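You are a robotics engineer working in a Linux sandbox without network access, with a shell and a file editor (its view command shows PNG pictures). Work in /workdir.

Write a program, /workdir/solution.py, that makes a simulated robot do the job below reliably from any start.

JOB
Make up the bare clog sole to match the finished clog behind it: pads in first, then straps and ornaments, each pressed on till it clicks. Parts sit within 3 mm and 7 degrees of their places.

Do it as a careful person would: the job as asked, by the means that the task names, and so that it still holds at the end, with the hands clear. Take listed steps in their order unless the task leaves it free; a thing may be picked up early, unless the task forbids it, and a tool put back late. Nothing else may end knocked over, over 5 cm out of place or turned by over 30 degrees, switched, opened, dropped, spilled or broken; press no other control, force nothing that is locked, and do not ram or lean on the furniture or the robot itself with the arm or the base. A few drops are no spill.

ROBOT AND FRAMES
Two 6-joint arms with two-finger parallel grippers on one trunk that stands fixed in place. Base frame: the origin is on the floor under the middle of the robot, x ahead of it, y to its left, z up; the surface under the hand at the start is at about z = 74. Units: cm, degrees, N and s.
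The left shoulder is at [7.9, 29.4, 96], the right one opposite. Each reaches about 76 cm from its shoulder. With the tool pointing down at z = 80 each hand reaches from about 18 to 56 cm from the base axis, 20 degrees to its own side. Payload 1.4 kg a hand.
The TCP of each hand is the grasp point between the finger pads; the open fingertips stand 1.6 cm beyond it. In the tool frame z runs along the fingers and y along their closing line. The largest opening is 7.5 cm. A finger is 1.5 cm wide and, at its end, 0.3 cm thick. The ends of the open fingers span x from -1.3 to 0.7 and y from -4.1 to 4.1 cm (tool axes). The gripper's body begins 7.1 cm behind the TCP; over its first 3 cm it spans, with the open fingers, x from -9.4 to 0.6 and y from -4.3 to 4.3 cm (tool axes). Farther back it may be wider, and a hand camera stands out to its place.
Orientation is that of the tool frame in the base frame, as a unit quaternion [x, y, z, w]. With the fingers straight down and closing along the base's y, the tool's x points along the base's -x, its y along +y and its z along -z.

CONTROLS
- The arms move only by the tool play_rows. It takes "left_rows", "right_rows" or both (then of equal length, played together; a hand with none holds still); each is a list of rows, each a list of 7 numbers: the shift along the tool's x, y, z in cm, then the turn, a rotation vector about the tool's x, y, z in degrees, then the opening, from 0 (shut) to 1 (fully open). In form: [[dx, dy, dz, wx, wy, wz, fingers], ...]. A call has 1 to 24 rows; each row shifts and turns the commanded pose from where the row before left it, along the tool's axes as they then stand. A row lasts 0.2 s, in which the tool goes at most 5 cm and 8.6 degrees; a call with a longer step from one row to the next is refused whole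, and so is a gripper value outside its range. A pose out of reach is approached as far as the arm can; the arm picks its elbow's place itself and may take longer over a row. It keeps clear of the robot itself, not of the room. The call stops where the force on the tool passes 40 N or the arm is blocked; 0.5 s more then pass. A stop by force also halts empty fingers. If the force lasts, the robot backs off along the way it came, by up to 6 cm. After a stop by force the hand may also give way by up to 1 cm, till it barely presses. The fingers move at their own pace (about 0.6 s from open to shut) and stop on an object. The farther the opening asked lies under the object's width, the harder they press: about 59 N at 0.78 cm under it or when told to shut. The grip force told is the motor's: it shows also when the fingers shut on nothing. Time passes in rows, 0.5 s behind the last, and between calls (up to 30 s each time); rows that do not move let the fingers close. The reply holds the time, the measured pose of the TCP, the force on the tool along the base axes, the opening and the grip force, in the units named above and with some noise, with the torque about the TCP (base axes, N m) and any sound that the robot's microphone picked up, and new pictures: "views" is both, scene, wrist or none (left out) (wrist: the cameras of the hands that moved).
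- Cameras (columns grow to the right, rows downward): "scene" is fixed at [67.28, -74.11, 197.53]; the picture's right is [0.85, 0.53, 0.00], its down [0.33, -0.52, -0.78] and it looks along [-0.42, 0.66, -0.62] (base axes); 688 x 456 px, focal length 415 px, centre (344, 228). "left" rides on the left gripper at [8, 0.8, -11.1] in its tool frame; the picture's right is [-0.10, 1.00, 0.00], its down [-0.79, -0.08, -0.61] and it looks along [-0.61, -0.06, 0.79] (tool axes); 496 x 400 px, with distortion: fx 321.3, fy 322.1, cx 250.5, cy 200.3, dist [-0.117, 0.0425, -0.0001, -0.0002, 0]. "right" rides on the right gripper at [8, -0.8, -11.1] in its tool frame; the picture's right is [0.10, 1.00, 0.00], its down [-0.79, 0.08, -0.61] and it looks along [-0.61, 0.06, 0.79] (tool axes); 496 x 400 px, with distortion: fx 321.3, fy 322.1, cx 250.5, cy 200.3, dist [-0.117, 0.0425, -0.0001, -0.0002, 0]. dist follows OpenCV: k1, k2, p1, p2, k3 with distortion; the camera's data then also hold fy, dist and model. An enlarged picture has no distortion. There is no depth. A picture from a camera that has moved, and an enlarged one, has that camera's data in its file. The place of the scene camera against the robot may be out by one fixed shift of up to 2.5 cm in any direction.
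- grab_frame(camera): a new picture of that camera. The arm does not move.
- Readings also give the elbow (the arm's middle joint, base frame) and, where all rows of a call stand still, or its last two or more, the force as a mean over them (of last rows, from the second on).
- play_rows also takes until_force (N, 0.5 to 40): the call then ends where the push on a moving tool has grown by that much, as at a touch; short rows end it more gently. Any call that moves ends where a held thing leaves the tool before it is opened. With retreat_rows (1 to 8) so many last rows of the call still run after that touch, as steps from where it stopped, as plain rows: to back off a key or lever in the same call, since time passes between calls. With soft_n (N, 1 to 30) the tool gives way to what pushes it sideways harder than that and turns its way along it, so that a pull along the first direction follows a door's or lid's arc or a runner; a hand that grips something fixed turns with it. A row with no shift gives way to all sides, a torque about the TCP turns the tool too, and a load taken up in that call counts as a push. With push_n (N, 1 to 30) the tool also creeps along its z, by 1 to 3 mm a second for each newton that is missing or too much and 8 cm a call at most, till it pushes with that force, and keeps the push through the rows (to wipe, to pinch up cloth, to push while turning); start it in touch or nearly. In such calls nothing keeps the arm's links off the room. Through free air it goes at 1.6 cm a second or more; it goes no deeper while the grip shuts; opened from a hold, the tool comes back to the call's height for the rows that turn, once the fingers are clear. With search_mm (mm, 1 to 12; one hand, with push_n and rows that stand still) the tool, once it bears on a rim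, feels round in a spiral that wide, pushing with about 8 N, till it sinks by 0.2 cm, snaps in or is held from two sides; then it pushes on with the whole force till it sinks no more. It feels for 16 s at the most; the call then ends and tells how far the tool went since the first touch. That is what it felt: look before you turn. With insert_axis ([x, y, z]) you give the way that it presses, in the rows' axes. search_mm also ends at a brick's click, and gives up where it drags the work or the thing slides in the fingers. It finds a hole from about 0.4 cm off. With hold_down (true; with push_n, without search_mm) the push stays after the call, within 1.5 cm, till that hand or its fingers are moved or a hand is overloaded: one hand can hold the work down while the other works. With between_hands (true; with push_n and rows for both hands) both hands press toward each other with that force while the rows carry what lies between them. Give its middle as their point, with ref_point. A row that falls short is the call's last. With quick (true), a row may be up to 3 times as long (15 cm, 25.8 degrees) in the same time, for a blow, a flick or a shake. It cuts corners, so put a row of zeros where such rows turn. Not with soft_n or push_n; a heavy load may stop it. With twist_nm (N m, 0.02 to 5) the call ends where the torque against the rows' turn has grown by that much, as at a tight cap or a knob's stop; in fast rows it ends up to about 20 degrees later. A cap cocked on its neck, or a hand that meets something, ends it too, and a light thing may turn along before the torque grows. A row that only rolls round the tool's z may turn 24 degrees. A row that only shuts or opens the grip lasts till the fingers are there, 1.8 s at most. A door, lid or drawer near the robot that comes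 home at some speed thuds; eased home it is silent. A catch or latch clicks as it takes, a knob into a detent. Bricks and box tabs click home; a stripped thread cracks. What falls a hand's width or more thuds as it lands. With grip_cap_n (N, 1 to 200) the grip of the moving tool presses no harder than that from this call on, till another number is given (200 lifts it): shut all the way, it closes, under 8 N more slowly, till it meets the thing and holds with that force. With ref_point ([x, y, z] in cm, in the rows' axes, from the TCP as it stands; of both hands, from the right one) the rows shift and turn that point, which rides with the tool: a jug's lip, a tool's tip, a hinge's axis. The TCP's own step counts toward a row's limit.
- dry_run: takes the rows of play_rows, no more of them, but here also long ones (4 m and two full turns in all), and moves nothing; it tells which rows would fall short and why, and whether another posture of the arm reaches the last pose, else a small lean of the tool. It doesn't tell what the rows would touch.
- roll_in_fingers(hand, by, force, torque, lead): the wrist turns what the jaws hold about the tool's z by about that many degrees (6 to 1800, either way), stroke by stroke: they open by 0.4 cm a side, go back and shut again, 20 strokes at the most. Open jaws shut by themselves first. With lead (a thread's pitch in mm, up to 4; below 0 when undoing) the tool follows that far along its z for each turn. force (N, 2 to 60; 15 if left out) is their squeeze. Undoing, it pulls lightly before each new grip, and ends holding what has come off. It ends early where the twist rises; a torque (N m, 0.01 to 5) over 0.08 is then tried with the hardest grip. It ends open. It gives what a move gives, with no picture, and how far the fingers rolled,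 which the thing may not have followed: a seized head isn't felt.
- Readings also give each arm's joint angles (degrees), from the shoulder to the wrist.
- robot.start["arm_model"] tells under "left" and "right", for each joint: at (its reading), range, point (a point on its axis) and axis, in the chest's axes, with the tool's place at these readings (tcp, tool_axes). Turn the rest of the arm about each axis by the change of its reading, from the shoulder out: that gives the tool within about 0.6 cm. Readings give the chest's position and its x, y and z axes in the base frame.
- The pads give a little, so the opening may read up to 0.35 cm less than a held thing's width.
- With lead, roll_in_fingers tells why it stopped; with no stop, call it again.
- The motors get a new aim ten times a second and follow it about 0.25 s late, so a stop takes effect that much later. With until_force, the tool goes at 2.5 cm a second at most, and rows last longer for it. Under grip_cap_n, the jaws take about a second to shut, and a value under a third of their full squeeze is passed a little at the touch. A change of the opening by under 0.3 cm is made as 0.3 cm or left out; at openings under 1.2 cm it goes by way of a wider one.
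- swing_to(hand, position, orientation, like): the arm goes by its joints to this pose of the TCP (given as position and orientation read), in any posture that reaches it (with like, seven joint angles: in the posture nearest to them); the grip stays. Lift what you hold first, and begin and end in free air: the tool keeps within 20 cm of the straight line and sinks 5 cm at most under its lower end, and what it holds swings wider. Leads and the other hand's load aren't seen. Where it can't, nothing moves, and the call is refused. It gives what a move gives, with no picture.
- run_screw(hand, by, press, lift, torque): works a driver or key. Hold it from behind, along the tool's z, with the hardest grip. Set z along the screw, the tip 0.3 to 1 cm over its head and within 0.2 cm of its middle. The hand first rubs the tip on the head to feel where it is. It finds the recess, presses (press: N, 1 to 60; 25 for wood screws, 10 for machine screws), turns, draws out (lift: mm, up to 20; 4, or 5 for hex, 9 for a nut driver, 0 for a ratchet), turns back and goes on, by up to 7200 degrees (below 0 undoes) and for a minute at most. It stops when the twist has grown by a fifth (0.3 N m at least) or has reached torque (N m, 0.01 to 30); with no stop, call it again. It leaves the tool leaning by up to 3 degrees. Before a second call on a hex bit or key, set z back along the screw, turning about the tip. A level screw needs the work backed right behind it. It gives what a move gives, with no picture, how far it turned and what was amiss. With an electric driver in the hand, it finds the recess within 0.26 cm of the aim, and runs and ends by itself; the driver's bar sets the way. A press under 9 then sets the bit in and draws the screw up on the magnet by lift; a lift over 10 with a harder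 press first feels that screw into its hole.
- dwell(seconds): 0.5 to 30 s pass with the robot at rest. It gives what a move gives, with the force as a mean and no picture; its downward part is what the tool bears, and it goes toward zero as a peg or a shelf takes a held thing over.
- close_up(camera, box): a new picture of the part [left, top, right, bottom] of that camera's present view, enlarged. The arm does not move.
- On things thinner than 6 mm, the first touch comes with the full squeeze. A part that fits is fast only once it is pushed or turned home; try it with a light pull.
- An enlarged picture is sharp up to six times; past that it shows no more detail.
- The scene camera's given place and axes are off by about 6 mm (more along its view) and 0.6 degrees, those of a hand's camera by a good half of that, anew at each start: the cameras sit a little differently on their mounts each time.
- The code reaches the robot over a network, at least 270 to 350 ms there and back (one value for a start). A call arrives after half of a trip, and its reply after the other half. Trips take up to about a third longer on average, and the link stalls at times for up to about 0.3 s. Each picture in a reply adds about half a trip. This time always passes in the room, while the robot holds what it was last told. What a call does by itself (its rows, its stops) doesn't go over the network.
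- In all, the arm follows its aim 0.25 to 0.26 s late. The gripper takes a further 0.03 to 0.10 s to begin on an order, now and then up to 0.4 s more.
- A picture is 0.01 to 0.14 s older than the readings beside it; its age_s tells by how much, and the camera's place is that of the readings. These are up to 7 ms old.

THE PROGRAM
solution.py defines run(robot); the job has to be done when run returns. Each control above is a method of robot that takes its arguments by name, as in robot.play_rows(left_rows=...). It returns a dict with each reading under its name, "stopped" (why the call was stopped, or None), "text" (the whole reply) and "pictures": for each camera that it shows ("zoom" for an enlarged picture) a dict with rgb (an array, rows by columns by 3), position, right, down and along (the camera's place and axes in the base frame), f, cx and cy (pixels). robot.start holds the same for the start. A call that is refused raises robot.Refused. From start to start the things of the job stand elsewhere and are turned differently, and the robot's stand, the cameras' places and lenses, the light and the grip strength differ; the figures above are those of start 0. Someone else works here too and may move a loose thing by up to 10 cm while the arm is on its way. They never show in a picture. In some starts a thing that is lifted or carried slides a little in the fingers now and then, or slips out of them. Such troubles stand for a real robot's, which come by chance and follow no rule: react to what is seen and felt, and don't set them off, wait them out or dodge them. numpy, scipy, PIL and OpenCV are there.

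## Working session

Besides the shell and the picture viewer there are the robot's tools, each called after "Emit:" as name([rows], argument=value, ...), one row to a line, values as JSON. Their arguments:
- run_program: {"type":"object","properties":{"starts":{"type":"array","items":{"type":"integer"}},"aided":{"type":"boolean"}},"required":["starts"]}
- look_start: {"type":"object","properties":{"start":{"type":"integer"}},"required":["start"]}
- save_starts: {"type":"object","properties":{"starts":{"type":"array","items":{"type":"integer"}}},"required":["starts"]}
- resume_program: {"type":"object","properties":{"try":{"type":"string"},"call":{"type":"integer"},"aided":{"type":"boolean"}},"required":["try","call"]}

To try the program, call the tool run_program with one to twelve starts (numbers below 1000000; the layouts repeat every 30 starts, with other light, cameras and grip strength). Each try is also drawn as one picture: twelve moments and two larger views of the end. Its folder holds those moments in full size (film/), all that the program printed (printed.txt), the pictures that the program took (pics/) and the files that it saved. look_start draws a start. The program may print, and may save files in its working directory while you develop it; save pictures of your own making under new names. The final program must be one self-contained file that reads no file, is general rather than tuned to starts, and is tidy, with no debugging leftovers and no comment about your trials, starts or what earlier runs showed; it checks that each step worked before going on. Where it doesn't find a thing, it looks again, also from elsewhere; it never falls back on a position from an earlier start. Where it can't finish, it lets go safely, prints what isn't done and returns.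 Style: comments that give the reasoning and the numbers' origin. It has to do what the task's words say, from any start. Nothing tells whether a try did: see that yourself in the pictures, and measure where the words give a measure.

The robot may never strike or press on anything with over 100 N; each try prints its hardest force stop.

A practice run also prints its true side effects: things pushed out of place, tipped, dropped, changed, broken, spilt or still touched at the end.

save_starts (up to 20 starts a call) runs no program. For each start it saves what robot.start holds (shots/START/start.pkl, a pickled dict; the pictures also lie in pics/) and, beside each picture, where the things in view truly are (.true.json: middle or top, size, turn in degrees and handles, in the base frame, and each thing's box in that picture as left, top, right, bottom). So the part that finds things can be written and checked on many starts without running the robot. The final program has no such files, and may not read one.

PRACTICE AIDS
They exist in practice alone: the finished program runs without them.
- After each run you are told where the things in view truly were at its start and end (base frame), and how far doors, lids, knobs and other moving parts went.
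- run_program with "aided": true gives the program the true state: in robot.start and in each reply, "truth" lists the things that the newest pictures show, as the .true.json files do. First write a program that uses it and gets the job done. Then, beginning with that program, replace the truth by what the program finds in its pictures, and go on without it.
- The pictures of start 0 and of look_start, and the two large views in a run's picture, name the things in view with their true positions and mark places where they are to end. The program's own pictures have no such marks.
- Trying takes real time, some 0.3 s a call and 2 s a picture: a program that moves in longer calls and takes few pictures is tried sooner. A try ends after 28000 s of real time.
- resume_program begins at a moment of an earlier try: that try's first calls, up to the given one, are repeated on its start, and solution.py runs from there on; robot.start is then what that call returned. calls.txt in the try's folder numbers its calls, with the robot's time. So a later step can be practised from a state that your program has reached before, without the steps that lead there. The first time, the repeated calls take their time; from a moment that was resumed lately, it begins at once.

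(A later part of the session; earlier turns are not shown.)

```bash
cd /workdir; cat src/c_models.py src/e_find.py
```

```text
# ----------------------------------------------------------------------------- the clog
# All sizes were measured by fitting these same models to close-ups taken from several sides.

BENCH_Z = 74.0
SOLE_HEIGHT, CLOG_HEIGHT = 3.4, 9.6
RISER = (28.0, 12.5, 4.0)          # the block that the finished clog stands on
PLAY = 0.05                        # between a part and the wall of its slot or recess
# The sole's frame lies in its flat top, x towards the toe.
SOLE_OUTLINE = np.array([
    (12.68, 0.26), (12.58, 1.45), (12.27, 2.17), (11.71, 2.75), (10.44, 3.56), (9.06, 4.15), (7.7, 4.47),
    (4.93, 4.84), (3.64, 4.68), (1.89, 4.31), (-1.39, 3.42), (-3.0, 3.03), (-5.34, 3.04), (-6.94, 2.97),
    (-8.53, 2.83), (-10.45, 2.31), (-11.28, 1.94), (-12.01, 1.41), (-12.33, 0.79), (-12.43, -0.1),
    (-12.34, -0.99), (-11.96, -1.68), (-11.33, -2.16), (-9.78, -2.83), (-8.74, -3.16), (-7.46, -3.36),
    (-6.17, -3.49), (-2.97, -3.65), (-0.24, -4.23), (1.63, -4.57), (3.31, -4.81), (5.0, -4.9),
    (7.54, -4.34), (8.97, -3.91), (10.58, -3.1), (11.79, -2.21), (12.24, -1.68), (12.58, -0.97)])
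LYING = shift(z=1.0) @ turn(y=90)  # a strap on its side, its crown towards x


def level_rim(outline, z, gap, hole=False):
    """Points along a closed anticlockwise outline, and at each the direction away from the material."""
    points, ahead = along_line(np.vstack([outline, outline[:1]]), gap)
    outward = ahead[:, ::-1] * ((-1, 1) if hole else (1, -1))
    return np.c_[points, np.full(len(points), z)], np.c_[outward, np.zeros(len(points))]


def faces_camera(points, outward, seen_at):
    return (unit(inv(seen_at)[:3, 3] - points) * outward).sum(1)


class Part:
    """A loose part. Its frame lies in the middle of its underside, z up."""

    rests = (np.eye(4),)              # the ways in which it can lie on a level surface
    depth = 0.0                       # how far it goes in, from the first touch to its seat
    caught = 0.0                      # once it has sunk this far, it has found the hole
    risen = 0.3                       # seen this far above its seat, it has come loose

    def __init__(self, name, colour, solid, seat, symmetry):
        self.name, self.colour, self.solid = name, colour, solid
        self.face = solid             # what of it always shows its colour
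        self.seat = seat              # its place in the sole's frame
        self.symmetry = symmetry      # a turn about z after which it looks the same
        self.height = solid.points[:, 2].max()
        self.boxes = [(solid.points.min(0), solid.points.max(0))]
        self.pose = None              # where it is known to be, in the base frame
        self.last = None              # where it was before it went missing
        self.rim = None               # the edge of its top
        self.handled = False          # once it has been in the fingers, it may turn up on the sole too
        self.seated = self.done = False

    def lose(self, spot):
        self.pose, self.last, self.seated, self.done = None, spot[:2], False, False

    def paint(self, view, seen_at, mask):
        return self.solid.paint(view, seen_at, mask)

    def look_for(self, cues, seen_at):
        cues.floor = self.depth + 0.1 if self.seated else -np.inf
        cues.outline(self.solid, seen_at, self.colour)


class Pad(Part):
    """An oval 0.8 thick. In the finished clog it stands 0.2 to 0.3 proud of the sole."""

    depth, caught = 0.6, 0.28

    def __init__(self, name, length, width, x, y):
        self.edge = ellipse(length / 2, width / 2)
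        super().__init__(name, "pad", Solid.prism(self.edge, [(0, 1), (0.8, 1)]), shift(x, y, -self.depth), 180)
        self.length, self.width, self.rim = length, width, level_rim(self.edge, 0.8, 0.2)

    def holes(self):
        return [self.edge + PLAY * unit(self.edge) + self.seat[:2, 3]]

    def look_for(self, cues, seen_at):
        """Besides the outline, the near edge of its top, which is lighter than its side."""
        super().look_for(cues, seen_at)
        points, outward = self.rim
        near = faces_camera(points, outward, seen_at) > 0.1
        cues.rim(points[near], outward[near], seen_at, "pad")


class Strap(Part):
    """A rigid arch, 2 wide (x) and 0.4 thick: two straight legs under a slightly squared half ellipse."""

    rests = (np.eye(4), LYING)
    width, depth, caught = 2.0, 1.0, 0.5
    risen = 0.08                      # resting on its catches it is 0.13 too high, and it is seen to 0.05

    def __init__(self, colour, half_span, leg, rise, x, y):
        self.half_span, self.leg, self.rise = half_span, leg, rise
        middle, outward = self.arch(np.linspace(0, 180, 25))
        middle = np.vstack([(half_span, 0), (half_span, 0.17), middle, (-half_span, 0.17), (-half_span, 0)])
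        outward = np.vstack([(1, 0), (1, 0), outward, (-1, 0), (-1, 0)])
        section = np.array([(1, .155), (.955, .2), (-.955, .2), (-1, .155),
                            (-1, -.155), (-.955, -.2), (.955, -.2), (1, -.155)])
        taper = np.r_[0.5, np.ones(len(middle) - 2), 0.5]      # the feet are chamfered
        rings = [np.c_[section[:, 0], m + k * section[:, 1:] * o] for m, o, k in zip(middle, outward, taper)]
        super().__init__(colour + " strap", colour, Solid(rings), shift(x, y, -self.depth), 180)
        # The brass stud for an ornament, and its washer.
        self.stud = Solid.prism(ellipse(0.3, 0.3, 12),
                                [(self.height, 2), (self.height + 0.1, 1), (self.height + 0.55, 1)])
        self.boxes[0][1][2] += 0.55
        self.rim = level_rim(ellipse(0.3, 0.3), self.height + 0.55, 0.2)
        # Two rows of 25 stitches, 0.75 to either side and evenly spread over the arch's angle.
        middle, outward = self.arch(np.linspace(5, 175, 25))
        self.stitches = np.vstack([np.c_[np.full(25, side), middle + 0.22 * outward] for side in (-0.752, 0.752)])
        self.stitch_normals = np.tile(np.c_[np.zeros(25), outward], (2, 1))

    def arch(self, angles):
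        """Points (y, z) on the arch's middle line, and its outward normals."""
        cos, sin, power = np.cos(np.radians(angles)), np.maximum(np.sin(np.radians(angles)), 1e-9), 0.82
        return (np.c_[self.half_span * cos, self.leg + self.rise * sin ** power],
                unit(np.c_[self.rise * power * sin ** (power - 1) * cos, self.half_span * sin]))

    def holes(self):
        corners = np.array([(1, 1), (-1, 1), (-1, -1), (1, -1)]) * (1 + PLAY, 0.2 + PLAY)
        return [corners + self.seat[:2, 3] + (0, side * self.half_span) for side in (-1, 1)]

    def paint(self, view, seen_at, mask):
        return self.stud.paint(view, seen_at, super().paint(view, seen_at, mask))

    def look_for(self, cues, seen_at):
        others = cues.hidden
        cues.hidden = others | cv2.dilate(self.stud.paint(cues.view, seen_at, cues.view.blank()), np.ones((5, 5)))
        super().look_for(cues, seen_at)
        seen = apply(seen_at, self.stitches)
        # Stitches count once the outline has settled, if they face the camera and show as separate specks.
        if cues.reach <= 4 and cues.view.focal[0] / seen_at[2, 3] > 22:
            facing = (unit(seen) * (self.stitch_normals @ seen_at[:3, :3].T)).sum(1) < -0.3
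            cues.dots(self.stitches[facing], cues.view.project(seen[facing]))
        cues.hidden = others


class Ornament(Part):
    """A button 0.8 high with a low dome on top and a socket for a strap's stud below."""

    depth, caught = 0.5, 0.25

    def __init__(self, name, colour, edge, width, symmetry):
        self.width = width
        super().__init__(name, colour, Solid.prism(edge, [(0, 1), (0.8, 1)]), None, symmetry)
        self.rim, self.dome = level_rim(edge, 0.8, 0.1), level_rim(ellipse(0.485, 0.485), 0.8, 0.2, hole=True)
        self.face, self.strap = Solid.prism(edge, [(0.75, 1), (0.8, 1)]), None

    def look_for(self, cues, seen_at):
        """Only its flat top shows well: that is brighter than its sides and its dome."""
        points, outward = self.rim
        near = faces_camera(points, outward, seen_at) > 0
        cues.rim(points[near], outward[near], seen_at, "bright")
        cues.rim(points[~near], outward[~near], seen_at, "bright", plain=False)
        cues.rim(*self.dome, seen_at, "bright", noise=2.0)


def make_parts():
    """The pads, the straps from the lowest to the highest, and the ornaments."""
    angle = np.linspace(0, 2 * np.pi, 72, endpoint=False)
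    petals = ellipse(1, 1, 72) * (1.158 + 0.34 * np.abs(np.sin(3 * angle)))[:, None]
    pads = [Pad("long pad", 6.2, 4.0, 5.343, 0.087), Pad("round pad", 5.0, 4.2, -7.885, -0.212)]
    straps = [Strap("yellow", 2.983, 1.44, 2.25, 8.746, 0.16), Strap("red", 3.995, 1.5, 3.285, 4.944, 0.0),
              Strap("blue", 3.355, 1.58, 4.41, 1.144, -0.22)]
    ornaments = [Ornament("brass ornament", "yellow", ellipse(0.855, 0.855, 32), 1.7, 30) for _ in range(2)]
    return pads, straps, ornaments + [Ornament("flower ornament", "white", petals, 2.7, 60)]


class Sole:
    """A sole with whatever is already seated on it."""

    def __init__(self, parts):
        self.parts = parts
        self.pose = None
        self.solid = Solid.prism(SOLE_OUTLINE, [(-SOLE_HEIGHT, 1), (0, 1)])
        self.boxes = [(np.array([x0, -y, -SOLE_HEIGHT]), np.array([x1, y, 0]))
                      for x0, x1, y in ((-12.5, -1.5, 3.7), (-1.5, 10, 4.9), (10, 12.7, 3.6))]
        self.outline = level_rim(SOLE_OUTLINE, 0, 0.4)
        self.rims = {part: [np.concatenate(k) for k in zip(*(level_rim(h, 0, 0.25, True) for h in part.holes()))]
                     for part in parts if not isinstance(part, Ornament)}

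    def bears(self, place):
        return cv2.pointPolygonTest(SOLE_OUTLINE.astype(np.float32), tuple((inv(self.pose) @ place)[:2, 3]), False) > 0

    def put(self, place):
        self.pose = place
        for part in self.parts:
            if part.seated:
                part.pose = place @ part.seat

    def paint(self, view, seen_at, mask):
        return self.solid.paint(view, seen_at, mask)

    def look_for(self, cues, seen_at):
        others, covered = cues.hidden, cues.view.blank()
        standing = [part for part in self.parts if part.seated and not isinstance(part, Pad)]
        # Ornaments hide straps, and a strap those that are farther from the camera.
        for part in sorted(standing, key=lambda part: (isinstance(part, Strap),
                                                       np.linalg.norm(apply(seen_at @ part.seat, (0, 0, 3))))):
            if isinstance(part, Strap) and part.done:
                cues.seat = part.seat
                part.look_for(cues, seen_at @ part.seat)
                cues.seat, cues.floor = np.eye(4), -np.inf
            cues.hidden = others | cv2.dilate(part.paint(cues.view, seen_at @ part.seat, covered), np.ones((7, 7)))
        cues.rim(*self.outline, seen_at, "wood", noise=1.5)
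        for part, rim in self.rims.items():
            if not part.seated:
                cues.rim(*rim, seen_at, "wood")
        cues.hidden = others


# ----------------------------------------------------------------------------- finding things

WORK_AREA = np.array([(12.0, -42.0), (88.0, 60.0)])      # what the two arms can reach of the bench


def fit_near(thing, shot, place, spread, reaches, others=()):
    """Refine a thing's pose from a guess in the base frame. The fit's `place` is the result there.

    The spread is given along the level, along the vertical, about the level and about the vertical.
    """
    to_camera, spread = inv(shot.camera), np.repeat(spread, (2, 1, 2, 1))
    fit = Fit(thing, [shot.sight(others=others)], to_camera @ place, to_camera, spread, reaches)
    fit.place = shot.camera @ fit.pose
    return fit


def search_sole(sole, shot):
    """Find the sole anywhere in a picture: match its shape from above, then fit the best matches."""
    cell, corner, half = 0.5, np.array([0.0, -45.0]), 30
    x, y = np.meshgrid(corner[0] + cell * np.arange(200), corner[1] + cell * np.arange(230))
    points = apply(inv(shot.camera), np.stack([x, y, np.full_like(x, BENCH_Z + SOLE_HEIGHT)], -1))
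    pixels = shot.view.project(points)
    seen = (shot.view.holds(pixels, 1) & (np.linalg.norm(points[..., :2], axis=-1) < 1.2 * points[..., 2])
            & (sample(shot.hidden(), pixels) == 0)).astype(np.float32)
    colours = sample(shot.view.rgb, pixels)
    wood, mat = likeness("wood", colours) * seen, likeness("mat", colours) * seen
    inner = np.zeros((2 * half + 1, 2 * half + 1), np.float32)
    cv2.fillPoly(inner, [np.round(SOLE_OUTLINE / cell + half).astype(np.int32)], 1)
    around = cv2.dilate(inner, cv2.getStructuringElement(cv2.MORPH_ELLIPSE, (9, 9))) - inner
    matches = []
    for yaw in range(0, 180, 6):
        spin = cv2.getRotationMatrix2D((half, half), -yaw, 1)
        inside, ring = (cv2.warpAffine(m, spin, m.shape) for m in (inner, around))
        for flip in (1, -1):     # wood inside and mat around count for it, their opposites against it
            match = (cv2.matchTemplate(2 * wood - seen, inside[::flip, ::flip].copy(), cv2.TM_CCORR)
                     + cv2.matchTemplate(mat - 1.5 * wood, ring[::flip, ::flip].copy(), cv2.TM_CCORR))
            _, value, _, spot = cv2.minMaxLoc(match)
            matches.append((value, yaw + 90 - 90 * flip, corner + cell * (np.array(spot) + half)))
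    best, tried = None, []
    for _, yaw, spot in sorted(matches, key=lambda m: -m[0]):
        if len(tried) < 5 and not any(abs(wrap(yaw - a)) < 15 and np.linalg.norm(spot - b) < 4 for a, b in tried):
            tried.append((yaw, spot))
            guess = shift(*spot, BENCH_Z + SOLE_HEIGHT) @ turn(z=yaw)
            fit = fit_near(sole, shot, guess, (3, 1.5, 3, 10), (12, 8, 6, 4, 3, 2))
            on_bench = fit.place[2, 3] < guess[2, 3] + 0.6 * RISER[2]      # and so not the finished clog
            if on_bench and fit.score > 0.75 and fit.count > (best.count if best else 80):
                best = fit
                if best.score > 0.9:
                    break
    return best


def colour_mask(shot, colour):
    """Where the picture has a colour, with stitches filled in and thin fringes taken away."""
    mask, block = (likeness(colour, shot.view.rgb) > 0.5).astype(np.uint8), np.ones((3, 3))
    return cv2.morphologyEx(cv2.morphologyEx(mask, cv2.MORPH_CLOSE, block), cv2.MORPH_OPEN, block)


def fit_part(part, shot, place, spread, reaches, others=()):
    """As fit_near. `merit` also asks that the colour just fills the outline; `shown` is the share in sight."""
    fit = fit_near(part, shot, place, spread, reaches, others)
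    free = 1 - shot.hidden(others, 1)
    drawn = part.solid.paint(shot.view, fit.pose, shot.view.blank())
    border = int(0.4 * shot.view.focal[0] / max(fit.pose[2, 3], 5)) + 1
    coloured = colour_mask(shot, part.colour) & free & cv2.dilate(drawn, np.ones((2 * border + 1,) * 2))
    inside = shot.view.holds(shot.view.project(apply(fit.pose, part.solid.points)), 0).mean()
    fit.shown = inside * (drawn & free).sum() / max(drawn.sum(), 1)
    face = part.face.paint(shot.view, fit.pose, shot.view.blank()) & free
    fit.cover = (face & coloured).sum() / max((face | coloured & (1 - drawn)).sum(), 1)
    fit.merit = fit.score * fit.cover
    return fit


def fit_seated(part, sights):
    """A part's pose in its seat's frame, or None if it isn't near. A strap may lean by up to 30 degrees."""
    reaches = (10, 7, 5, 3, 2) if isinstance(part, Ornament) else (22, 16, 12, 8, 5, 3, 2)
    fit = max((Fit(part, sights, np.eye(4), np.eye(4), (0.5, 0.5, 0.5, 8, 8, 5), reaches, turn(y=angle))
               for angle in ((0, -12, 12, -24, 24) if isinstance(part, Strap) else (0,))), key=lambda fit: fit.count)
    # An empty seat scores under 0.3. More is asked of a pad, since no click vouches for it.
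    return fit.pose if fit.score > (0.7 if isinstance(part, Pad) else 0.5) else None


def match_patch(part, shot, patch, floor, others):
    """The best fit of a part resting at height `floor` to a patch of its colour, or None.

    Every rest and heading is drawn over the patch; the two that cover it best are refined.
    """
    view, camera = shot.view, shot.camera
    to_camera, free = inv(camera), 1 - shot.hidden(others, 1)

    def drawn(place):
        return part.solid.paint(view, to_camera @ place, view.blank()) & free

    def ground(mask, z):
        moments = cv2.moments(mask)
        ray = camera[:3, :3] @ view.rays(np.array([moments["m10"], moments["m01"]]) / max(moments["m00"], 1))
        return camera[:3, 3] + ray * (z - camera[2, 3]) / min(ray[2], -0.05)

    guesses, area = [], np.count_nonzero(patch)
    for rest in part.rests:
        middle = apply(rest, part.solid.points.mean(0))
        spot = ground(patch, floor + middle[2])
        if not (WORK_AREA[0] < spot[:2]).all() or not (spot[:2] < WORK_AREA[1]).all():
            return None
        for yaw in range(0, part.symmetry if lean(rest) < 45 else 360, 15):
            place = shift(*spot) @ turn(z=yaw) @ shift(*-middle) @ rest
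            mask = drawn(place)
            if not 0.15 < np.count_nonzero(mask) / area < 6:
                break
            place = shift(*(spot - ground(mask, spot[2]))) @ place
            mask = drawn(place)
            guesses.append((np.count_nonzero(mask & patch) / np.count_nonzero(mask | patch), place))
    fits = [fit_part(part, shot, place, (1, 0.15, 0.5, 15), (6, 4, 3, 2), others)
            for cover, place in sorted(guesses, key=lambda g: -g[0])[:2] if cover > 0.45]
    return max(fits, key=lambda fit: fit.merit, default=None)


def search_part(part, shot, floor, others=()):
    """Likely places of a part resting at height `floor`, best first. Known things (`others`) are left out."""
    mask = colour_mask(shot, part.colour) & (1 - shot.hidden(others, 1))
    count, labels, stats, _ = cv2.connectedComponentsWithStats(mask)
    fits = [match_patch(part, shot, (labels == i).astype(np.uint8), floor, others)
            for i in range(1, count) if stats[i, 4] > 40]
    return sorted((fit for fit in fits if fit and fit.merit > 0.35 and fit.shown > 0.6), key=lambda fit: -fit.merit)
```

```bash
cd /workdir; cat src/d_arm.py
```

```text
# ----------------------------------------------------------------------------- the arms

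FULL_OPENING = 7.5
TIP = 1.6                          # the fingertips stand this far beyond the TCP
JOINTS = [0, 1, 3, 4, 5, 6]        # the third of the seven listed joints never moves
# Measured by pressing on the bench and by slow sweeps to and fro: a joint's stiffness (N m per
# degree), its backlash behind the reading, and how far its command must lead before it moves.
STIFFNESS = np.radians([80, 80, 80, 10, 10, 10])
BACKLASH = np.array([0.14, 0.03, 0.01, 0.04, 0.09, 0.06])
DEAD_BAND = np.array([0.27, 0.68, 0.42, 0.38, 0.5, 0.4]) + BACKLASH
NIMBLE = np.array([0.3, 0.3, 0.35, 1, 1, 1])      # how freely each joint is used for small steps
CAMERA_AT = (8.7, 0, -12)          # the middle of the camera's case, in the tool's frame
TOUCH = 3.0                        # in free air, friction alone reads as up to 2 N of downward force
UP = np.array([0, 0, 1.0])
DOWN = turn(y=180)                 # the tool pointing down, its camera towards the robot


class Block:
    """A box that is only ever in the way."""

    def __init__(self, place, low, high):
        self.pose, self.boxes = place, [(np.array(low), np.array(high))]
        corners = np.array([(high[0], high[1]), (low[0], high[1]), (low[0], low[1]), (high[0], low[1])])
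        self.paint = Solid.prism(corners, [(low[2], 1), (high[2], 1)]).paint


def moved_balls(place, balls):
    return np.c_[apply(place, balls[:, :3]), balls[:, 3]]


def gap_between(thing, balls):
    """The least gap between a thing's boxes and balls (x, y, z, radius in the base frame)."""
    points, gap = apply(inv(thing.pose), balls[:, :3]), np.inf
    for low, high in thing.boxes:
        out = np.maximum(low - points, points - high)
        gap = min(gap, (np.linalg.norm(np.maximum(out, 0), axis=1) + np.minimum(out.max(1), 0) - balls[:, 3]).min())
    return gap


class Fingers:
    """The two fingers, in the tool's frame."""

    # Height, front, back and thickness of a finger's sections, from its outline in the hand camera.
    SECTIONS = ((TIP, 0.6, -0.8, 0.24), (-1.23, 0.62, -2.66, 0.74), (-6.0, 0.63, -5.77, 2.7))

    def __init__(self, gap):
        inner = gap / 2 + 0.025
        self.solids = [Solid([[(front, side * inner, z), (front, side * (inner + thick), z),
                               (back, side * (inner + min(thick, 0.3)), z), (back, side * inner, z)]
                              for z, front, back, thick in self.SECTIONS]) for side in (-1, 1)]
        box = np.array([(1, 1), (-1, 1), (-1, -1), (1, -1)]) * (5.2, max(inner + 3.3, 4.8)) + (-4.3, 0)
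        self.body = Solid.prism(box, [(-9, 1), (-5.5, 1)])
        # Balls (x, y, z, radius) that cover the fingers, the gripper's body and the camera on its stalk.
        balls = []
        for z in (1.3, 0.6, -0.3, -1.3, -2.8, -4.4, -6.0):
            back = np.interp(-z, [-TIP, 1.23, 6], [-0.8, -3.0, -8.0])
            thick = np.interp(-z, [-TIP, 1.23, 6], [0.5, 0.8, 2.7])
            balls += [(x, side * (inner + thick / 2), z, thick / 2)
                      for side in (-1, 1) for x in np.linspace(back + thick / 2, 0.6 - thick / 2, 3)]
        balls += [(x, y, -8.6, 1.6) for x in (-7.8, -4.4, -1) for y in (-2.9, 0, 2.9)]
        balls += [(-4.4, 0, z, 4.0) for z in (-12, -16, -20)]
        self.balls = np.array(balls + [(*CAMERA_AT, 1.7), (5.5, 0, -13.5, 1.5), (2, 0, -14, 1.5)])

    @classmethod
    def lowest(cls, tool):
        """Where the shut fingers' ends touch a level surface: at their middle, or at a corner if the tool leans."""
        corners = apply(tool, [(x, 0, TIP) for x in cls.SECTIONS[0][1:3]])
        share = np.clip(0.5 + (corners[1, 2] - corners[0, 2]) / 0.2, 0, 1)
        return share * corners[0] + (1 - share) * corners[1]

    def look_for(self, cues, seen_at):
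        others = cues.hidden
        cues.hidden = cv2.dilate(self.body.paint(cues.view, seen_at, cues.view.blank()), np.ones((41, 41)))
        for solid in self.solids:
            cues.outline(solid, seen_at, "finger")
        cues.hidden = others

    def paint(self, view, seen_at, mask):
        for solid in self.solids + [self.body]:
            solid.paint(view, seen_at, mask)
        return mask


def told_camera(picture):
    axes = np.transpose([picture[axis] for axis in ("right", "down", "along")])
    return pose(nearest_rotation(axes), picture["position"])


class Shot:
    """A hand camera's picture together with the state of the arm that took it."""

    def __init__(self, arm, picture):
        self.arm, self.view = arm, View(picture)
        self.joints, self.fingers = arm.q, Fingers(max(arm.gap, 0.0))
        self.part, self.held = arm.part, arm.held

    @property
    def camera(self):
        return self.arm.tool(self.joints) @ self.arm.mount

    def hidden(self, others=(), margin=3):
        """Mask of what the hand covers, and of what other things (thing, pose in the base frame) cover."""
        mask, to_camera = self.fingers.paint(self.view, inv(self.arm.mount), self.view.blank()), inv(self.camera)
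        if self.part:
            self.part.paint(self.view, inv(self.arm.mount) @ self.held, mask)
        for thing, place in others:
            if apply(to_camera, place[:3, 3])[2] > 6:
                thing.paint(self.view, to_camera @ place, mask)
        return cv2.dilate(mask, np.ones((2 * margin + 1,) * 2))

    def sight(self, frame=np.eye(4), others=()):
        return self.view, self.hidden(others), frame


class Arm:
    """One arm. It is steered by its joint angles, since its errors (offsets, friction, give) lie there.

    `q` are the angles as read and `aim` as commanded. Poses are true ones: they include the offsets
    of the joints and of the arm's foot, and the camera's mount, that calibration finds.
    """

    # The robot keeps its hands 2.2 cm from the plate that the arms stand on, whatever their opening.
    # Both shapes are fitted to where dry_run says that rows would fall short.
    PLATE, HAND = Block(np.eye(4), (-20, -42, 80.4), (14.4, 42, 85.4)), Fingers(3.0).balls

    def __init__(self, robot, side):
        self.robot, self.side = robot, side
        start = robot.start
        model = start["arm_model"][side]
        chest = pose(np.transpose(start["chest axes"]), start["chest position"])
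        self.zero, self.range = np.array(model["at"])[JOINTS], np.array(model["range"])[JOINTS]
        self.points = apply(chest, np.array(model["point"])[JOINTS])
        self.axes = unit(np.array(model["axis"])[JOINTS] @ chest[:3, :3].T)
        self.flange = chest @ pose(nearest_rotation(np.transpose(model["tool_axes"])), model["tcp"])
        self.offsets, self.foot, self.bias = np.zeros(6), np.zeros(3), np.zeros(6)
        self.q = self.aim = self.zero
        self.opening = FULL_OPENING
        self.part, self.held = None, None       # what it holds, and that part's pose in the tool's frame
        self.grip_gap = 0.0                     # the fingers' gap when they had shut on it
        self.clicked = self.popped = self.stopped = self.adrift = False
        self.strain = 0.0                       # by how many degrees a command leads its joint, at the most
        self.read(start)
        self.aim = self.first = self.q
        self.given_mount = self.mount = inv(self.chain(self.q)[0]) @ told_camera(start["pictures"][side])

    def chain(self, angles):
        """The tool's pose, its shift and turn (base axes) for a degree of each joint, and a point on each axis."""
        matrix, place, points, axes = np.eye(3), np.zeros(3), [], []
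        for point, axis, angle in zip(self.points, self.axes, angles - self.zero):
            points.append(matrix @ point + place)
            axes.append(matrix @ axis)
            matrix = matrix @ rot(axis * angle)
            place = points[-1] - matrix @ point
        tool = pose(matrix, place) @ self.flange
        return tool, np.c_[np.radians(np.cross(axes, tool[:3, 3] - points)), axes].T, points

    def shortfall(self, q, points):
        """How much less far the wrist truly is from the shoulder than the angles say, as a vector.

        The foot's offset is made up at the elbow, which works the less the straighter that is. The
        factor is fitted to sightings of the sole with the elbow between 20 and 130 degrees.
        """
        outward = unit(points[3] - points[1])
        return 216 * (self.foot @ outward / max(q[2], 15)) ** 2 * outward

    def bend(self, q):
        """The elbow's angle, less what the shortfall takes from its hold on the reach. At 0 the arm is stretched."""
        return q[2] - 510 * np.linalg.norm(self.shortfall(q, self.chain(q)[2])) / max(q[2], 15)

    def true_chain(self, q):
        tool, rates, points = self.chain(q + self.offsets)
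        short = self.shortfall(q, points)
        tool[:3, 3] += self.foot - short
        rates[:3, 2] += 2 * short / max(q[2], 15)
        return tool, rates

    def correct(self, values):
        """Take on six joint offsets, a step of the camera's mount, and how far off the TCP was read at the start."""
        self.offsets, self.mount = values[:6], self.given_mount @ step(values[6:12])
        self.foot = values[12:] + (self.chain(self.first)[0] - self.chain(self.first + self.offsets)[0])[:3, 3]

    def allows(self, q, margin):
        """Whether the arm can take these angles with `margin` degrees to spare."""
        tool, _, points = self.chain(q)
        upper, camera = unit(points[2] - points[1]), apply(tool, CAMERA_AT) - points[1]
        # The wrist's end stop, a degree past its range, goes by its true angle. That includes half of what
        # the elbow makes up for the foot's offset: for links of 26.4 cm, 124 a cm over the elbow's angle.
        wrist = q[3] + self.offsets[3] + 124 * self.foot @ unit(points[3] - points[1]) / max(q[2], 15)
        # Near its full stretch the elbow can't steer the tool any more. Folded up, it brings the
        # camera to the upper arm, and the robot halts when their middles are 5 cm apart.
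        return ((q > self.range[:, 0] + margin).all() and (q < self.range[:, 1] - margin).all()
                and wrist < self.range[3, 1] + 1 - margin and self.bend(q) > 16 + 2.5 * margin and q[2] < 166 - margin
                and np.linalg.norm(camera - upper * np.clip(camera @ upper, -6, 26)) > 6.3 + margin / 3
                and gap_between(self.PLATE, moved_balls(tool, self.HAND)) > 2.4 + margin / 4)

    def tool(self, q=None):
        return self.true_chain(self.q if q is None else q)[0]

    def bearing(self, point):
        return np.degrees(np.arctan2(point[1] - self.points[0, 1], point[0] - self.points[0, 0]))

    def solve(self, goal, near=None, margin=4.0):
        """Readings at which the tool has this pose; None if that is within `margin` degrees of a joint's end."""
        if near is None:
            bearing = self.bearing(goal[:3, 3])
            near = (bearing * self.axes[0, 2], 35, 80, 55, 90, wrap(heading(goal, 1) - 90 - bearing))
        q, weights = np.array(near), np.array([1, 1, 1, 0.3, 0.3, 0.3])
        for _ in range(14):
            tool, rates = self.true_chain(q)
            miss, rates = difference(goal, tool) * weights, rates * weights[:, None]
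            if np.linalg.norm(miss) < 0.002:
                return q if self.allows(q, margin) else None
            change = np.linalg.solve(rates.T @ rates + 1e-5 * np.eye(6), rates.T @ miss)
            q = q + change * min(1, 25 / np.abs(change).max())
        return None

    def read(self, reply):
        """Take in a reply. Joint angles and the tool's pose are both rounded, so they are merged."""
        side = self.side
        q = np.array(reply[side + "_joint angles"])[JOINTS]
        told = pose(Rotation.from_quat(reply[side + "_orientation"]).as_matrix(), reply[side + "_position"])
        tool, rates, _ = self.chain(q)
        weights = 0.05 / np.array([0.012, 0.012, 0.012, 0.06, 0.06, 0.06])
        rates, miss = rates * weights[:, None], difference(told, tool) * weights
        q = q + np.linalg.solve(rates.T @ rates + np.eye(6), rates.T @ miss)
        self.q = np.clip(self.q, q - BACKLASH, q + BACKLASH)
        self.gap = reply[side + "_grip_width"]
        self.load = reply[side + "_wrist_force"][2]        # how hard the tool bears down
        self.listen(reply)

    def listen(self, reply):
        """A catch snaps as it takes, and pops as it lets go."""
        heard = str(reply.get("heard"))
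        self.clicked |= "snap" in heard or "click" in heard
        self.popped |= "pop" in heard
        return reply

    def play(self, aims, opening=None, **options):
        """Command these joint angles, a row each; gives the last reply."""
        self.opening = self.opening if opening is None else float(np.clip(opening, 0, FULL_OPENING))
        aims = list(aims)
        while aims:
            rows, last = [], self.aim
            while aims and len(rows) < 24:
                share = 1.0
                while True:      # a row may go 5 cm and 8.6 degrees
                    aim = last + share * (aims[0] - last)
                    row = unstep(inv(self.chain(last)[0]) @ self.chain(aim)[0])
                    if np.linalg.norm(row[:3]) < 4.8 and np.linalg.norm(row[3:]) < 8.4:
                        break
                    share *= 0.7
                if share == 1.0:
                    aims.pop(0)
                rows.append([*map(float, row), self.opening / FULL_OPENING])
                last = aim
            reply = self.robot.play_rows(**{self.side + "_rows": rows}, **options)
            self.aim = last
            self.read(reply)
            self.stopped = reply["stopped"] or "out of reach" in reply["text"]
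            # After a stop the robot puts its command where the tool is. At its limits it may also shift
            # the command without a word; then the lead that is reckoned here is more than the load explains.
            self.strain = np.abs(self.aim - self.q - self.bias).max()
            self.adrift = self.strain > 4 + 0.8 * abs(self.load)
            if self.stopped or self.adrift:
                self.aim, self.bias = self.q, np.zeros(6)
            if self.stopped:
                aims = []
            if self.part and self.gap < 0.5 * self.grip_gap:
                self.part.lose(self.tool()[:3, 3])
                self.part = None
                raise Setback("it slipped out of the fingers")
        return reply

    def lead(self):
        """Where each command lies in its joint's dead band, from -1 to 1."""
        return np.clip((self.aim - self.q - self.bias) / DEAD_BAND, -1, 1)

    def follow(self, path, opening=None, fine=False):
        """Go through these angles, each command leading by the joint's dead band.

        Left at the edge of their bands, shoulder and elbow may break loose later and sink a stretched
        arm by 2 cm. So their commands end inside, unless it is a `fine` move and more is to come.
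        """
        start, lead, aims = self.q, self.lead(), []
        for before, q in zip([start] + path, path):
            lead = np.clip(lead + (q - before) / 0.06, -1, 1)
            aims.append(q + self.bias + lead * DEAD_BAND)
        self.play(aims if fine else aims + [aims[-1], aims[-1] - lead * DEAD_BAND * (0, 0.8, 0.8, 0, 0, 0)], opening)
        if fine and not self.stopped:
            # A joint that has moved shows where the middle of its dead band lies in this posture.
            moved = (np.abs(self.q - start) > 0.2) & (np.abs(lead) == 1)
            self.bias = self.bias + 0.3 * moved * np.clip(path[-1] - self.q, -1.5, 1.5)

    def line(self, goal, pace):
        """Readings along the straight way to a pose, `pace` cm apart; None if a part of it is out of reach."""
        here, q, path = self.tool(), self.q, []
        way = unstep(inv(here) @ goal)
        count = int(np.ceil(max(np.linalg.norm(way[:3]) / pace, np.linalg.norm(way[3:]) / (3 * pace), 1)))
        for i in range(count):
            q = self.solve(here @ step(way * (i + 1) / count), q, margin=1.0)
            if q is None:
                return None
            path.append(q)
        return path

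    def glide(self, goal, pace=1.0, fine=True):
        path = self.line(goal, pace)
        if path is None:
            raise Setback("a straight move is out of reach")
        self.follow(path, fine=fine)

    def nudge(self, goal, force=0.0):
        """A small step of the command towards a pose, and so much more force downwards.

        While it moves, the arm wavers by about a millimetre, which a stretched elbow turns into several.
        So the steps are short, and the nimble wrist does more of them than the sticky shoulder, at the
        price of a degree or so of lean. A joint that has to move also takes up a third of its dead band.
        """
        tool, rates = self.true_chain(self.q)
        miss, weights = difference(goal, tool), 1 / np.array([0.03, 0.03, 0.03, 0.3, 0.3, 0.15])
        for part, most in ((miss[:2], 0.15), (miss[2:3], 0.15), (miss[3:], 1.0)):
            part *= min(0.7, most / (np.linalg.norm(part) + 1e-9))
        weighted = rates * weights[:, None]
        change = np.linalg.solve(weighted.T @ weighted + np.diag(1 / NIMBLE ** 2), weighted.T @ (weights * miss))
        needed = np.abs(change) * np.linalg.norm(rates[:3], axis=0) > 0.03
        change += needed * (np.sign(change) - self.lead()) * DEAD_BAND / 3
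        self.play([self.aim + change + self.push_lead(tool[:3, 3], force * -UP)])

    def relax(self):
        """Bring the commands well inside the dead bands, so that nothing jumps when the fingers shut or open."""
        rest = self.q + self.bias + 0.6 * self.lead() * DEAD_BAND
        self.play([self.aim + (rest - self.aim) * share for share in (0.4, 0.7, 1, 1)])

    def settle_at(self, goal):
        """Come to rest within 2 mm of a pose and 1 mm of its height (1.7 mm if it is hard); tells whether it did."""
        relaxed = False
        for tolerance in np.linspace(0.08, 0.17, 50):
            miss = difference(goal, self.tool())
            there = abs(miss[2]) < tolerance and np.linalg.norm(miss[:2]) < 0.2
            if there and relaxed or self.load > 3 * TOUCH:
                return there
            relaxed = there
            self.relax() if there else self.nudge(goal)
        return False

    def touch_down(self, farthest):
        """Go straight down till the tool bears on something; tells whether it did within so many cm."""
        start, fell = self.tool(), np.inf
        for _ in range(40):
            sunk = start[2, 3] - self.tool()[2, 3]
            if self.load > TOUCH and fell < 0.07 or self.clicked or sunk > farthest:
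                break
            self.nudge(shift(z=-sunk - 0.3) @ start)
            fell = start[2, 3] - self.tool()[2, 3] - sunk
        return self.load > TOUCH

    def press(self, point, hardest):
        """Bear down on a point, 3 N harder at a time, till it clicks; then ease off.

        The robot gives up once its command leads by 15 cm or 20 degrees, which a leaning tool at full
        stretch reaches at 20 N. So the last of the force is given a little along the fingers, which
        loads the wrist less; at a quarter of the downward force it doesn't slide the sole.
        """
        base = self.aim
        down, along = (self.push_lead(point, way) for way in (-UP, self.tool()[:3, 2] * (1, 1, 0)))
        for force in range(3, hardest + 1, 3):
            lead = force * down + 0.7 * max(force - 10, 0) * along
            ahead = difference(self.tool(base + lead), self.tool())
            if self.clicked or np.linalg.norm(ahead[:3]) > 14.5 or np.linalg.norm(ahead[3:]) > 19.5:
                break
            self.play([base + lead] * 2)
            if self.stopped or self.adrift:
                return
        self.relax()

    def push_lead(self, point, force):
        """How far the commands must lead for the tool to bear on a point with just this force."""
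        tool, rates = self.true_chain(self.q)
        moment = np.cross(point - tool[:3, 3], force) / 100
        return (np.degrees(rates[:3]).T @ force / 100 + rates[3:].T @ moment) / STIFFNESS

    def set_fingers(self, opening):
        self.play([self.aim] * 5, opening)      # they take 0.6 s, and may start 0.4 s late

    def shoot(self):
        """A picture at rest. Without the two still rows it may show the end of the move before."""
        return Shot(self, self.play([self.aim] * 2, views="wrist")["pictures"][self.side])

    def zoom(self, shot, point, width):
        """An enlarged picture, `width` cm across, around a point that `shot` shows."""
        seen = apply(inv(shot.camera), point)
        size = shot.view.size * np.clip(width * shot.view.focal[0] / seen[2] / shot.view.size[0], 0.2, 1)
        corner = np.clip(shot.view.project(seen) - size / 2, 0, shot.view.size - size)
        box = [int(k) for k in (*corner, *(corner + size))]
        return Shot(self, self.listen(self.robot.close_up(camera=self.side, box=box))["pictures"]["zoom"])


def calibrate(arms, sightings, finger_fits):
    """Fit each arm's offsets and its camera's mount; returns the sole's pose and the worst miss.

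    Every sighting (shot, fit) shows the same level sole of known height. The spreads are those of the
    robot's description: a wrist some degrees off, a camera some millimetres and half a degree, and
    the fingertips some millimetres.
    """
    spread = np.repeat([0.8, 2.5, 0.35, 0.4, 0.45], 3)
    noise = np.array([0.05, 0.05, 0.05, 0.17, 0.17, 0.12])
    first = sightings[-1][0].camera @ sightings[-1][1].pose

    def misses(x):
        for arm, values in zip(arms, x[3:].reshape(len(arms), -1) * spread):
            arm.correct(values)
        sole = shift(x[0], x[1], BENCH_Z + SOLE_HEIGHT) @ turn(z=x[2])
        out = [unstep(inv(sole) @ shot.camera @ fit.pose) / noise for shot, fit in sightings]
        # The fingers' outline ties the camera to the fingertips much better than it tells a turn.
        out += [unstep(shift(z=-TIP) @ arm.mount @ fit.pose @ shift(z=TIP)) / (0.015, 0.015, 0.015, 0.5, 0.5, 0.3)
                for arm, fit in finger_fits]
        return np.concatenate(out + [x[3:]])

    result = least_squares(misses, np.r_[first[:2, 3], heading(first), np.zeros(len(spread) * len(arms))],
                           loss="soft_l1", f_scale=2.0, max_nfev=25)
    left = misses(result.x)[:6 * len(sightings)].reshape(-1, 6) * noise
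    x, y, yaw = result.x[:3]
    return shift(x, y, BENCH_Z + SOLE_HEIGHT) @ turn(z=yaw), np.linalg.norm(left[:, :3], axis=1).max()
```

```bash
cd /workdir; cat src/f_plan.py
```

```text
# ----------------------------------------------------------------------------- planning

HOVER = 2.5          # the last look before a grip or a fit is from this far above it
BACK_OUT = 3.0       # having let go, the fingers first draw back this far along their length


class Bench:
    """What is known to lie where."""

    def __init__(self):
        self.pads, self.straps, self.ornaments = make_parts()
        self.parts = self.pads + self.straps + self.ornaments
        self.sole = Sole(self.parts)
        self.pattern = []         # the riser and the finished clog on it
        self.mat = np.zeros((WORK_AREA[1] - WORK_AREA[0]).astype(int), np.uint8)      # 1 cm cells seen to be mat
        self.mat_outline = None
        # The plate that the arms stand on and the mast, as the scene camera shows them.
        self.robot = [Block(np.eye(4), (-20, -48, 80), (11, 48, 92)), Block(np.eye(4), (-20, -4, 80), (3, 4, 200))]
        # Things may be moved unseen, so hands travel above them all: at first above the finished clog.
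        self.ceiling = BENCH_Z + RISER[2] + CLOG_HEIGHT

    def things(self, *without):
        return [t for t in [self.sole] + self.parts + self.pattern if t.pose is not None and t not in without]

    def known(self, *without):
        return [(thing, thing.pose) for thing in self.things(*without)]

    def in_recess(self, part):
        """Whether it is a pad that lies near enough to its seat to have sunk in, at least on one side."""
        return isinstance(part, Pad) and np.linalg.norm((self.sole.pose @ part.seat - part.pose)[:2, 3]) < 1.5

    def joined_to(self, part):
        """What a part touches in its seat. A strap is pressed through the ornament on it, so that is no obstacle."""
        above = [ornament for ornament in self.ornaments if ornament.seated and ornament.strap is part]
        return [self.sole, getattr(part, "strap", None)] + above

    def loose(self):
        return [part for part in self.parts if not part.seated]

    def clearance(self, balls, *without):
        return min(gap_between(thing, balls) for thing in self.things(*without) + self.robot)

    def in_front(self, thing, place, shot):
        """The known things that may hide some of a thing at this place from the camera."""
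        ends, eye = apply(place, thing.solid.points[::5]), shot.camera[:3, 3]
        ends = ends[ends[:, 2] > ends[:, 2].mean()]
        points = np.vstack([eye + share * (ends - eye) for share in np.linspace(0.3, 0.97, 16)])
        return [(other, other.pose) for other in self.things(thing)
                if gap_between(other, np.c_[points, np.zeros(len(points))]) < 0]

    def note_mat(self, shot):
        cells = np.moveaxis(np.indices(self.mat.shape), 0, -1) + WORK_AREA[0] + 0.5
        points = apply(inv(shot.camera), np.dstack([cells, np.full(self.mat.shape, BENCH_Z)]))
        pixels = shot.view.project(points)
        seen = shot.view.holds(pixels) & (np.linalg.norm(points[..., :2], axis=-1) < points[..., 2])
        self.mat |= seen & (sample(colour_mask(shot, "mat") & (1 - shot.hidden()), pixels) > 0)
        cells = np.argwhere(cv2.erode(self.mat, np.ones((3, 3))))
        if len(cells):
            self.mat_outline = cv2.convexHull((cells + WORK_AREA[0] + 0.5).astype(np.float32))

    def beyond_mat(self, points):
        """How far the farthest of these points lies outside the mat. There stand other people's things."""
        return max((-cv2.pointPolygonTest(self.mat_outline, tuple(map(float, p[:2])), True) for p in points), default=0)


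def part_balls(part):
    return np.c_[part.solid.points[::5], np.zeros(len(part.solid.points[::5]))]


def grip_from_above(tilt, lowest, band):
    """Tool pose whose fingers close along y, reach down to `lowest`, and bear on a band of heights around x = 0."""
    tool = turn(y=-tilt) @ DOWN
    (z0, front, back0, _), (z1, _, back1, _) = Fingers.SECTIONS[:2]
    along, across = (k.ravel() for k in np.mgrid[0:1:30j, 0:1:15j])
    width = front - back0 - (back1 - back0) * along
    face = apply(tool, np.c_[front - across * width, 0 * along, z0 + (z1 - z0) * along])
    rise = lowest - face[:, 2].min()
    bearing = (face[:, 2] + rise > band[0]) & (face[:, 2] + rise < band[1])
    return shift(-np.average(face[bearing, 0], weights=width[bearing]), 0, rise) @ tool


class Grasp:
    """A way to hold a part: the tool's pose in the part's frame, the width held and the opening before."""

    def __init__(self, tool, width):
        self.tool, self.width, self.opening = tool, width, width and min(width + 1.6, FULL_OPENING)

    def spun(self, angle):
        return Grasp(turn(z=angle) @ self.tool, self.width)

    def centred(self, held):
        """Where a part that stood at `held` in the tool's frame is once the fingers have shut on it."""
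        x, _, z, _, pitch, _ = unstep(held @ self.tool)
        return step((x, 0, z, 0, pitch, 0)) @ inv(self.tool)


def top_grasps(part, tilt):
    """The grips for seating a part. They leave free as much of a pad or ornament as has to go in first."""
    if isinstance(part, Strap):      # across the crown, so that both feet are pushed alike
        tool = grip_from_above(tilt, part.height - 1.3, (part.height - 0.4, part.height))
        return [Grasp(turn(z=90) @ tool, part.width)]
    if isinstance(part, Pad):
        tool = grip_from_above(tilt, 0.42, (0, part.height))
        return [Grasp(tool, part.width), Grasp(turn(z=90) @ tool, part.length)]
    return [Grasp(turn(z=spin) @ grip_from_above(tilt, 0.22, (0, part.height)), part.width)
            for spin in range(0, part.symmetry, 30)]


def short_grasps(strap, tilt):
    """Grips across a strap short of its crown, which reach that much farther. They won't do for pressing it home."""
    return [Grasp(shift(0, -short, -0.1 * short ** 2) @ grasp.tool, grasp.width)
            for grasp in top_grasps(strap, tilt) for short in (0.8, 1.6)]


def leg_grasp(strap, side, facing, tilt):
    """The grip on the straight part of one leg of a lying strap."""
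    tool = shift(1.2, side * strap.half_span) @ turn(z=facing) @ grip_from_above(tilt, 1.0, (0, 2))
    return Grasp(inv(LYING) @ tool, 0.4)


class Move:
    """One arm takes a part and brings it to `to`: a pose in the sole's frame, or else one on the mat."""

    def __init__(self, kind, arm, grasp, to):
        self.kind, self.arm, self.grasp, self.to = kind, arm, grasp, to      # the kind is seat, carry or drag


def best_first(ways):
    return sorted((way for way in ways if way[0] < np.inf), key=lambda way: way[0])


class Planner:
    """Chooses the arm and the grip. The tool can only lean about its closing line, which keeps the
    fingers flat on the part; leaning forwards adds up to 17 cm of reach, leaning back 7 cm near the robot."""

    # At the ends of this range the gripper's body or the camera is 2 cm above the mat. A strap is held higher up.
    TILTS = (-37, -30, -23, -16, -8, 0, 8, 16, 23, 30, 35, 39, 43, 47)
    STRAP_TILTS = TILTS + (52, 57)
    # A lying strap is taken with the tool leaning 46 degrees over its crown, and turned up till it is
    # 6 degrees short of upright: that leaves the camera, then the gripper, 2 cm above the mat. It
    # drops the rest by itself, as the highest strap does from anywhere within 15 degrees.
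    RIGHTING_TILT = 46
    NEARLY_UP = shift(x=1) @ turn(y=6) @ shift(x=-1)
    AWKWARD = 12.0            # the cost of a grip with the arm all but stretched
    EXTRA_MOVE = 4.0          # the cost of putting a part down and taking it up again

    def __init__(self, arms, bench):
        self.arms, self.bench = arms, bench
        self.failed = []      # (arm, pose) where moves with the present part went wrong; the next had better differ

    def cost(self, arm, part, place, grasp, slack=False):
        """How awkward it is to hold the part there, coming from above and backing out; infinite if impossible.

        A plan keeps margins in hand; with `slack`, as it is carried out, they may be used up.
        """
        tool, margin, least_gap = place @ grasp.tool, *((1.0, -0.3) if slack else (4.0, 0.15))
        q, backed = arm.solve(tool, None, margin), tool @ shift(z=-BACK_OUT)
        around = [] if q is None else [arm.solve(at, q, margin) for at in (shift(z=HOVER) @ tool, backed)]
        if q is None or any(angles is None for angles in around):
            return np.inf
        elbow = min(map(arm.bend, around + [q]))      # a stretched arm is clumsy
        joined = self.bench.joined_to(part) if place[2, 3] > BENCH_Z + 2 else []
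        # A part on the mat may be seen a few millimetres too high or low, but the hand goes by the part.
        raised = shift(z=0 if joined else BENCH_Z - apply(place, part.solid.points)[:, 2].min())
        balls = np.vstack([moved_balls(raised @ at, Fingers(grasp.opening).balls) for at in (tool, backed)])
        over_mat = (balls[:, 2] - BENCH_Z - balls[:, 3])[balls[:, 3] > 1].min()
        gap = min(self.bench.clearance(balls, part, *joined), over_mat - 1)
        if gap < least_gap:
            return np.inf
        outside = self.bench.beyond_mat(balls[(balls[:, 3] > 1.4) & (balls[:, 2] - balls[:, 3] < BENCH_Z + 7)])
        view = np.linspace(apply(shift(z=HOVER) @ tool, CAMERA_AT), apply(tool, (0, 0, TIP - 0.5)), 12)[1:-1]
        hidden = self.bench.clearance(np.c_[view, np.full(len(view), 0.3)], part, *joined) < 0
        failures = sum(np.exp(-np.sum((difference(tool, at) / 15) ** 2)) for other, at in self.failed if other is arm)
        return ((max(55 - elbow, 0) / 12) ** 2 + (q[5] / 90) ** 2 + ((q[4] - 90) / 35) ** 2 + (180 - lean(tool)) / 20
                + 2 * max(1 - gap, 0) + max(outside - 2, 0) + 6 * hidden + 3 * failures)

    def cheapest(self, arm, part, place, grasp):
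        """The cost and turn of the best of the part's like-looking headings."""
        return min((self.cost(arm, part, place @ turn(z=spin), grasp), spin) for spin in range(0, 360, part.symmetry))

    def ways_to_hold(self, part, place, tilts, grasps=top_grasps):
        """(cost, arm, grasp) for an upright part, the cheapest first. An oval held by its ends is apt to spin out."""
        return best_first((cost + grasp.width - part.width, arm, grasp.spun(spin))
                          for arm in self.arms for tilt in tilts for grasp in grasps(part, tilt)
                          for cost, spin in [self.cheapest(arm, part, place, grasp)])

    def ways_to_take_lying(self, strap, place, facings, tilts):
        grasps = [leg_grasp(strap, side, facing, tilt) for side in (-1, 1) for facing in facings for tilt in tilts]
        return best_first((self.cost(arm, strap, place, grasp), arm, grasp) for arm in self.arms for grasp in grasps)

    def ways_to_touch(self, part, point, tilts):
        """Ways to set the shut fingertips on a point of a part. With the camera turned aside they reach farthest."""
        ways = []
        for arm in self.arms:
            for tilt, yaw in ((a, b) for a in tilts for b in (0, -45, 45, -90, 90)):
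                tool = turn(z=arm.bearing(point)) @ turn(y=-tilt) @ turn(z=yaw) @ DOWN
                grasp = Grasp(inv(part.pose) @ shift(*(point - Fingers.lowest(tool))) @ tool, 0)
                ways.append((self.cost(arm, part, part.pose, grasp), arm, grasp))
        return best_first(ways)

    def for_pressing(self, ways):
        """A leaning tool sees the seat badly and can't press hard, so here its lean counts for more."""
        return best_first((cost + ((180 - lean(grasp.tool)) / 19) ** 3, arm, grasp) for cost, arm, grasp in ways)

    def ways_to_seat(self, part):
        return self.for_pressing(self.ways_to_hold(part, self.bench.sole.pose @ part.seat, self.TILTS))

    def straight_home(self, part, place, seatings):
        """The cost and the best single move from there to the part's seat."""
        best = (np.inf, None)
        for cost, arm, grasp in seatings:
            if cost < best[0]:
                more, spin = self.cheapest(arm, part, place, grasp)
                if cost + more < best[0]:
                    best = (cost + more, Move("seat", arm, grasp.spun(spin), part.seat @ turn(z=-spin)))
        return best

    def to_the_mat(self, part, start, ways, rest, onward):
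        """The cost and the best move to a free spot of the mat, `onward` being the cost of going on from there."""
        sole, best, usable = self.bench.sole, (np.inf, None), 0
        spots = [start] + [np.array((x, y)) for x in range(24, 60, 4) for y in range(-24, 44, 4)]

        def detour(spot):       # beyond 42 cm from its shoulder an arm has to stretch
            stretch = max(np.linalg.norm(spot - ways[0][1].points[0, :2]) - 42, 0)
            return np.linalg.norm(spot - start) / 20 + np.linalg.norm(spot - sole.pose[:2, 3]) / 40 + stretch / 6

        for spot in sorted(spots, key=detour) if ways else []:
            if self.bench.clearance(np.array([(*spot, BENCH_Z + 1, 0)]), part) < 4:
                continue
            options = []
            for yaw in range(0, 360, 30):
                place = shift(*spot, BENCH_Z) @ turn(z=yaw) @ rest
                balls = moved_balls(place, part_balls(part))
                if self.bench.clearance(balls, part) > 2.5 and self.bench.beyond_mat(balls[::4]) < 0:
                    options += [(cost + self.cost(arm, part, place, grasp), Move("carry", arm, grasp, place))
                                for cost, arm, grasp in ways[:3]]
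            options = [(cost + detour(spot) + onward(move.to), move)
                       for cost, move in sorted(options, key=lambda option: option[0])[:6] if cost < np.inf]
            best = min([best] + options, key=lambda option: option[0])
            usable += any(cost < np.inf for cost, _ in options)
            if usable == 8:
                break
        return best

    def way_to_drag(self, part):
        """A move that drags a flat part over the mat, under the fingertips, to where it is easier to take."""
        def trouble(place):
            holds = self.ways_to_hold(part, place, self.TILTS[1::2])
            return (min([way[0] for way in holds] + [30])
                    + min(np.linalg.norm((place[:3, 3] - arm.points[0])[:2]) for arm in self.arms) / 2)

        best = (trouble(part.pose) - 1, None)
        near = (-max(part.width / 2 - 1.2, 0), 0, part.height)      # 1.2 inside its near edge, so that it trails
        ways = self.ways_to_touch(part, part.pose[:3, 3] + near, self.STRAP_TILTS)
        for direction in range(0, 360, 20):
            usable = ways[:8]
            for length in range(2, 13, 2):
                place = shift(*rot((0, 0, direction)) @ (length, 0, 0)) @ part.pose
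                balls = moved_balls(place, part_balls(part))
                usable = [way for way in usable if self.cost(way[1], part, place, way[2]) < np.inf]
                if not usable or self.bench.clearance(balls, part) < 1 or self.bench.beyond_mat([place[:3, 3]]) > 3:
                    break
                if length % 4 == 0 or length == 2:
                    cost, arm, grasp = usable[0]
                    option = (trouble(place) + (cost - ways[0][0]) / 2 + length / 5, Move("drag", arm, grasp, place))
                    best = min(best, option, key=lambda option: option[0])
        return best[1]

    def next_move(self, part):
        start, seatings = part.pose[:2, 3], self.ways_to_seat(part)
        if not seatings:
            raise Setback("no arm reaches its seat")

        def home_from(place):
            return self.straight_home(part, place, seatings[:4])[0]

        def ways_to_right(place):
            return self.ways_to_take_lying(part, place, [180], [self.RIGHTING_TILT])

        if lean(part.pose) < 45:
            cost, move = self.straight_home(part, part.pose, seatings)
            if cost > seatings[0][0] + self.EXTRA_MOVE + 2:      # it may be better to hand it on by way of the mat
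                strap = isinstance(part, Strap)
                ways = self.ways_to_hold(part, part.pose, self.STRAP_TILTS if strap else self.TILTS)
                awkward = not ways or ways[0][0] > self.AWKWARD
                if awkward and strap:
                    ways = self.ways_to_hold(part, part.pose, self.STRAP_TILTS, short_grasps) or ways
                relay_cost, relay = self.to_the_mat(part, start, ways, np.eye(4), home_from)
                move = relay if relay_cost + self.EXTRA_MOVE / 2 < cost else move
                if awkward and not strap:
                    move = self.way_to_drag(part) or move
        else:
            ways = ways_to_right(part.pose)
            _, move = self.to_the_mat(part, start, ways, self.NEARLY_UP,
                                      lambda place: min(home_from(place @ inv(self.NEARLY_UP)), 40))
            if not move or ways[0][0] > self.AWKWARD:      # little room or reach to right it: lay it elsewhere first
                ways = self.ways_to_take_lying(part, part.pose, [0, 180], self.TILTS)
                move = self.to_the_mat(part, start, ways, LYING, lambda place: min(
                    [way[0] for way in ways_to_right(place)], default=np.inf))[1] or move
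        if not move:
            raise Setback("no arm reaches it")
        return move

    def way_out(self, arm):
        """A move that puts down what the arm holds, standing or lying as it now hangs."""
        part, place = arm.part, arm.tool() @ arm.held
        ways = [(0, arm, Grasp(inv(arm.held), arm.gap))]
        for rest in sorted(part.rests + (self.NEARLY_UP,), key=lambda rest: abs(lean(rest) - lean(place))):
            _, move = self.to_the_mat(part, place[:2, 3], ways, rest, lambda place: 0)
            if move:
                return move
        raise Setback("there is nowhere to put it down")
```

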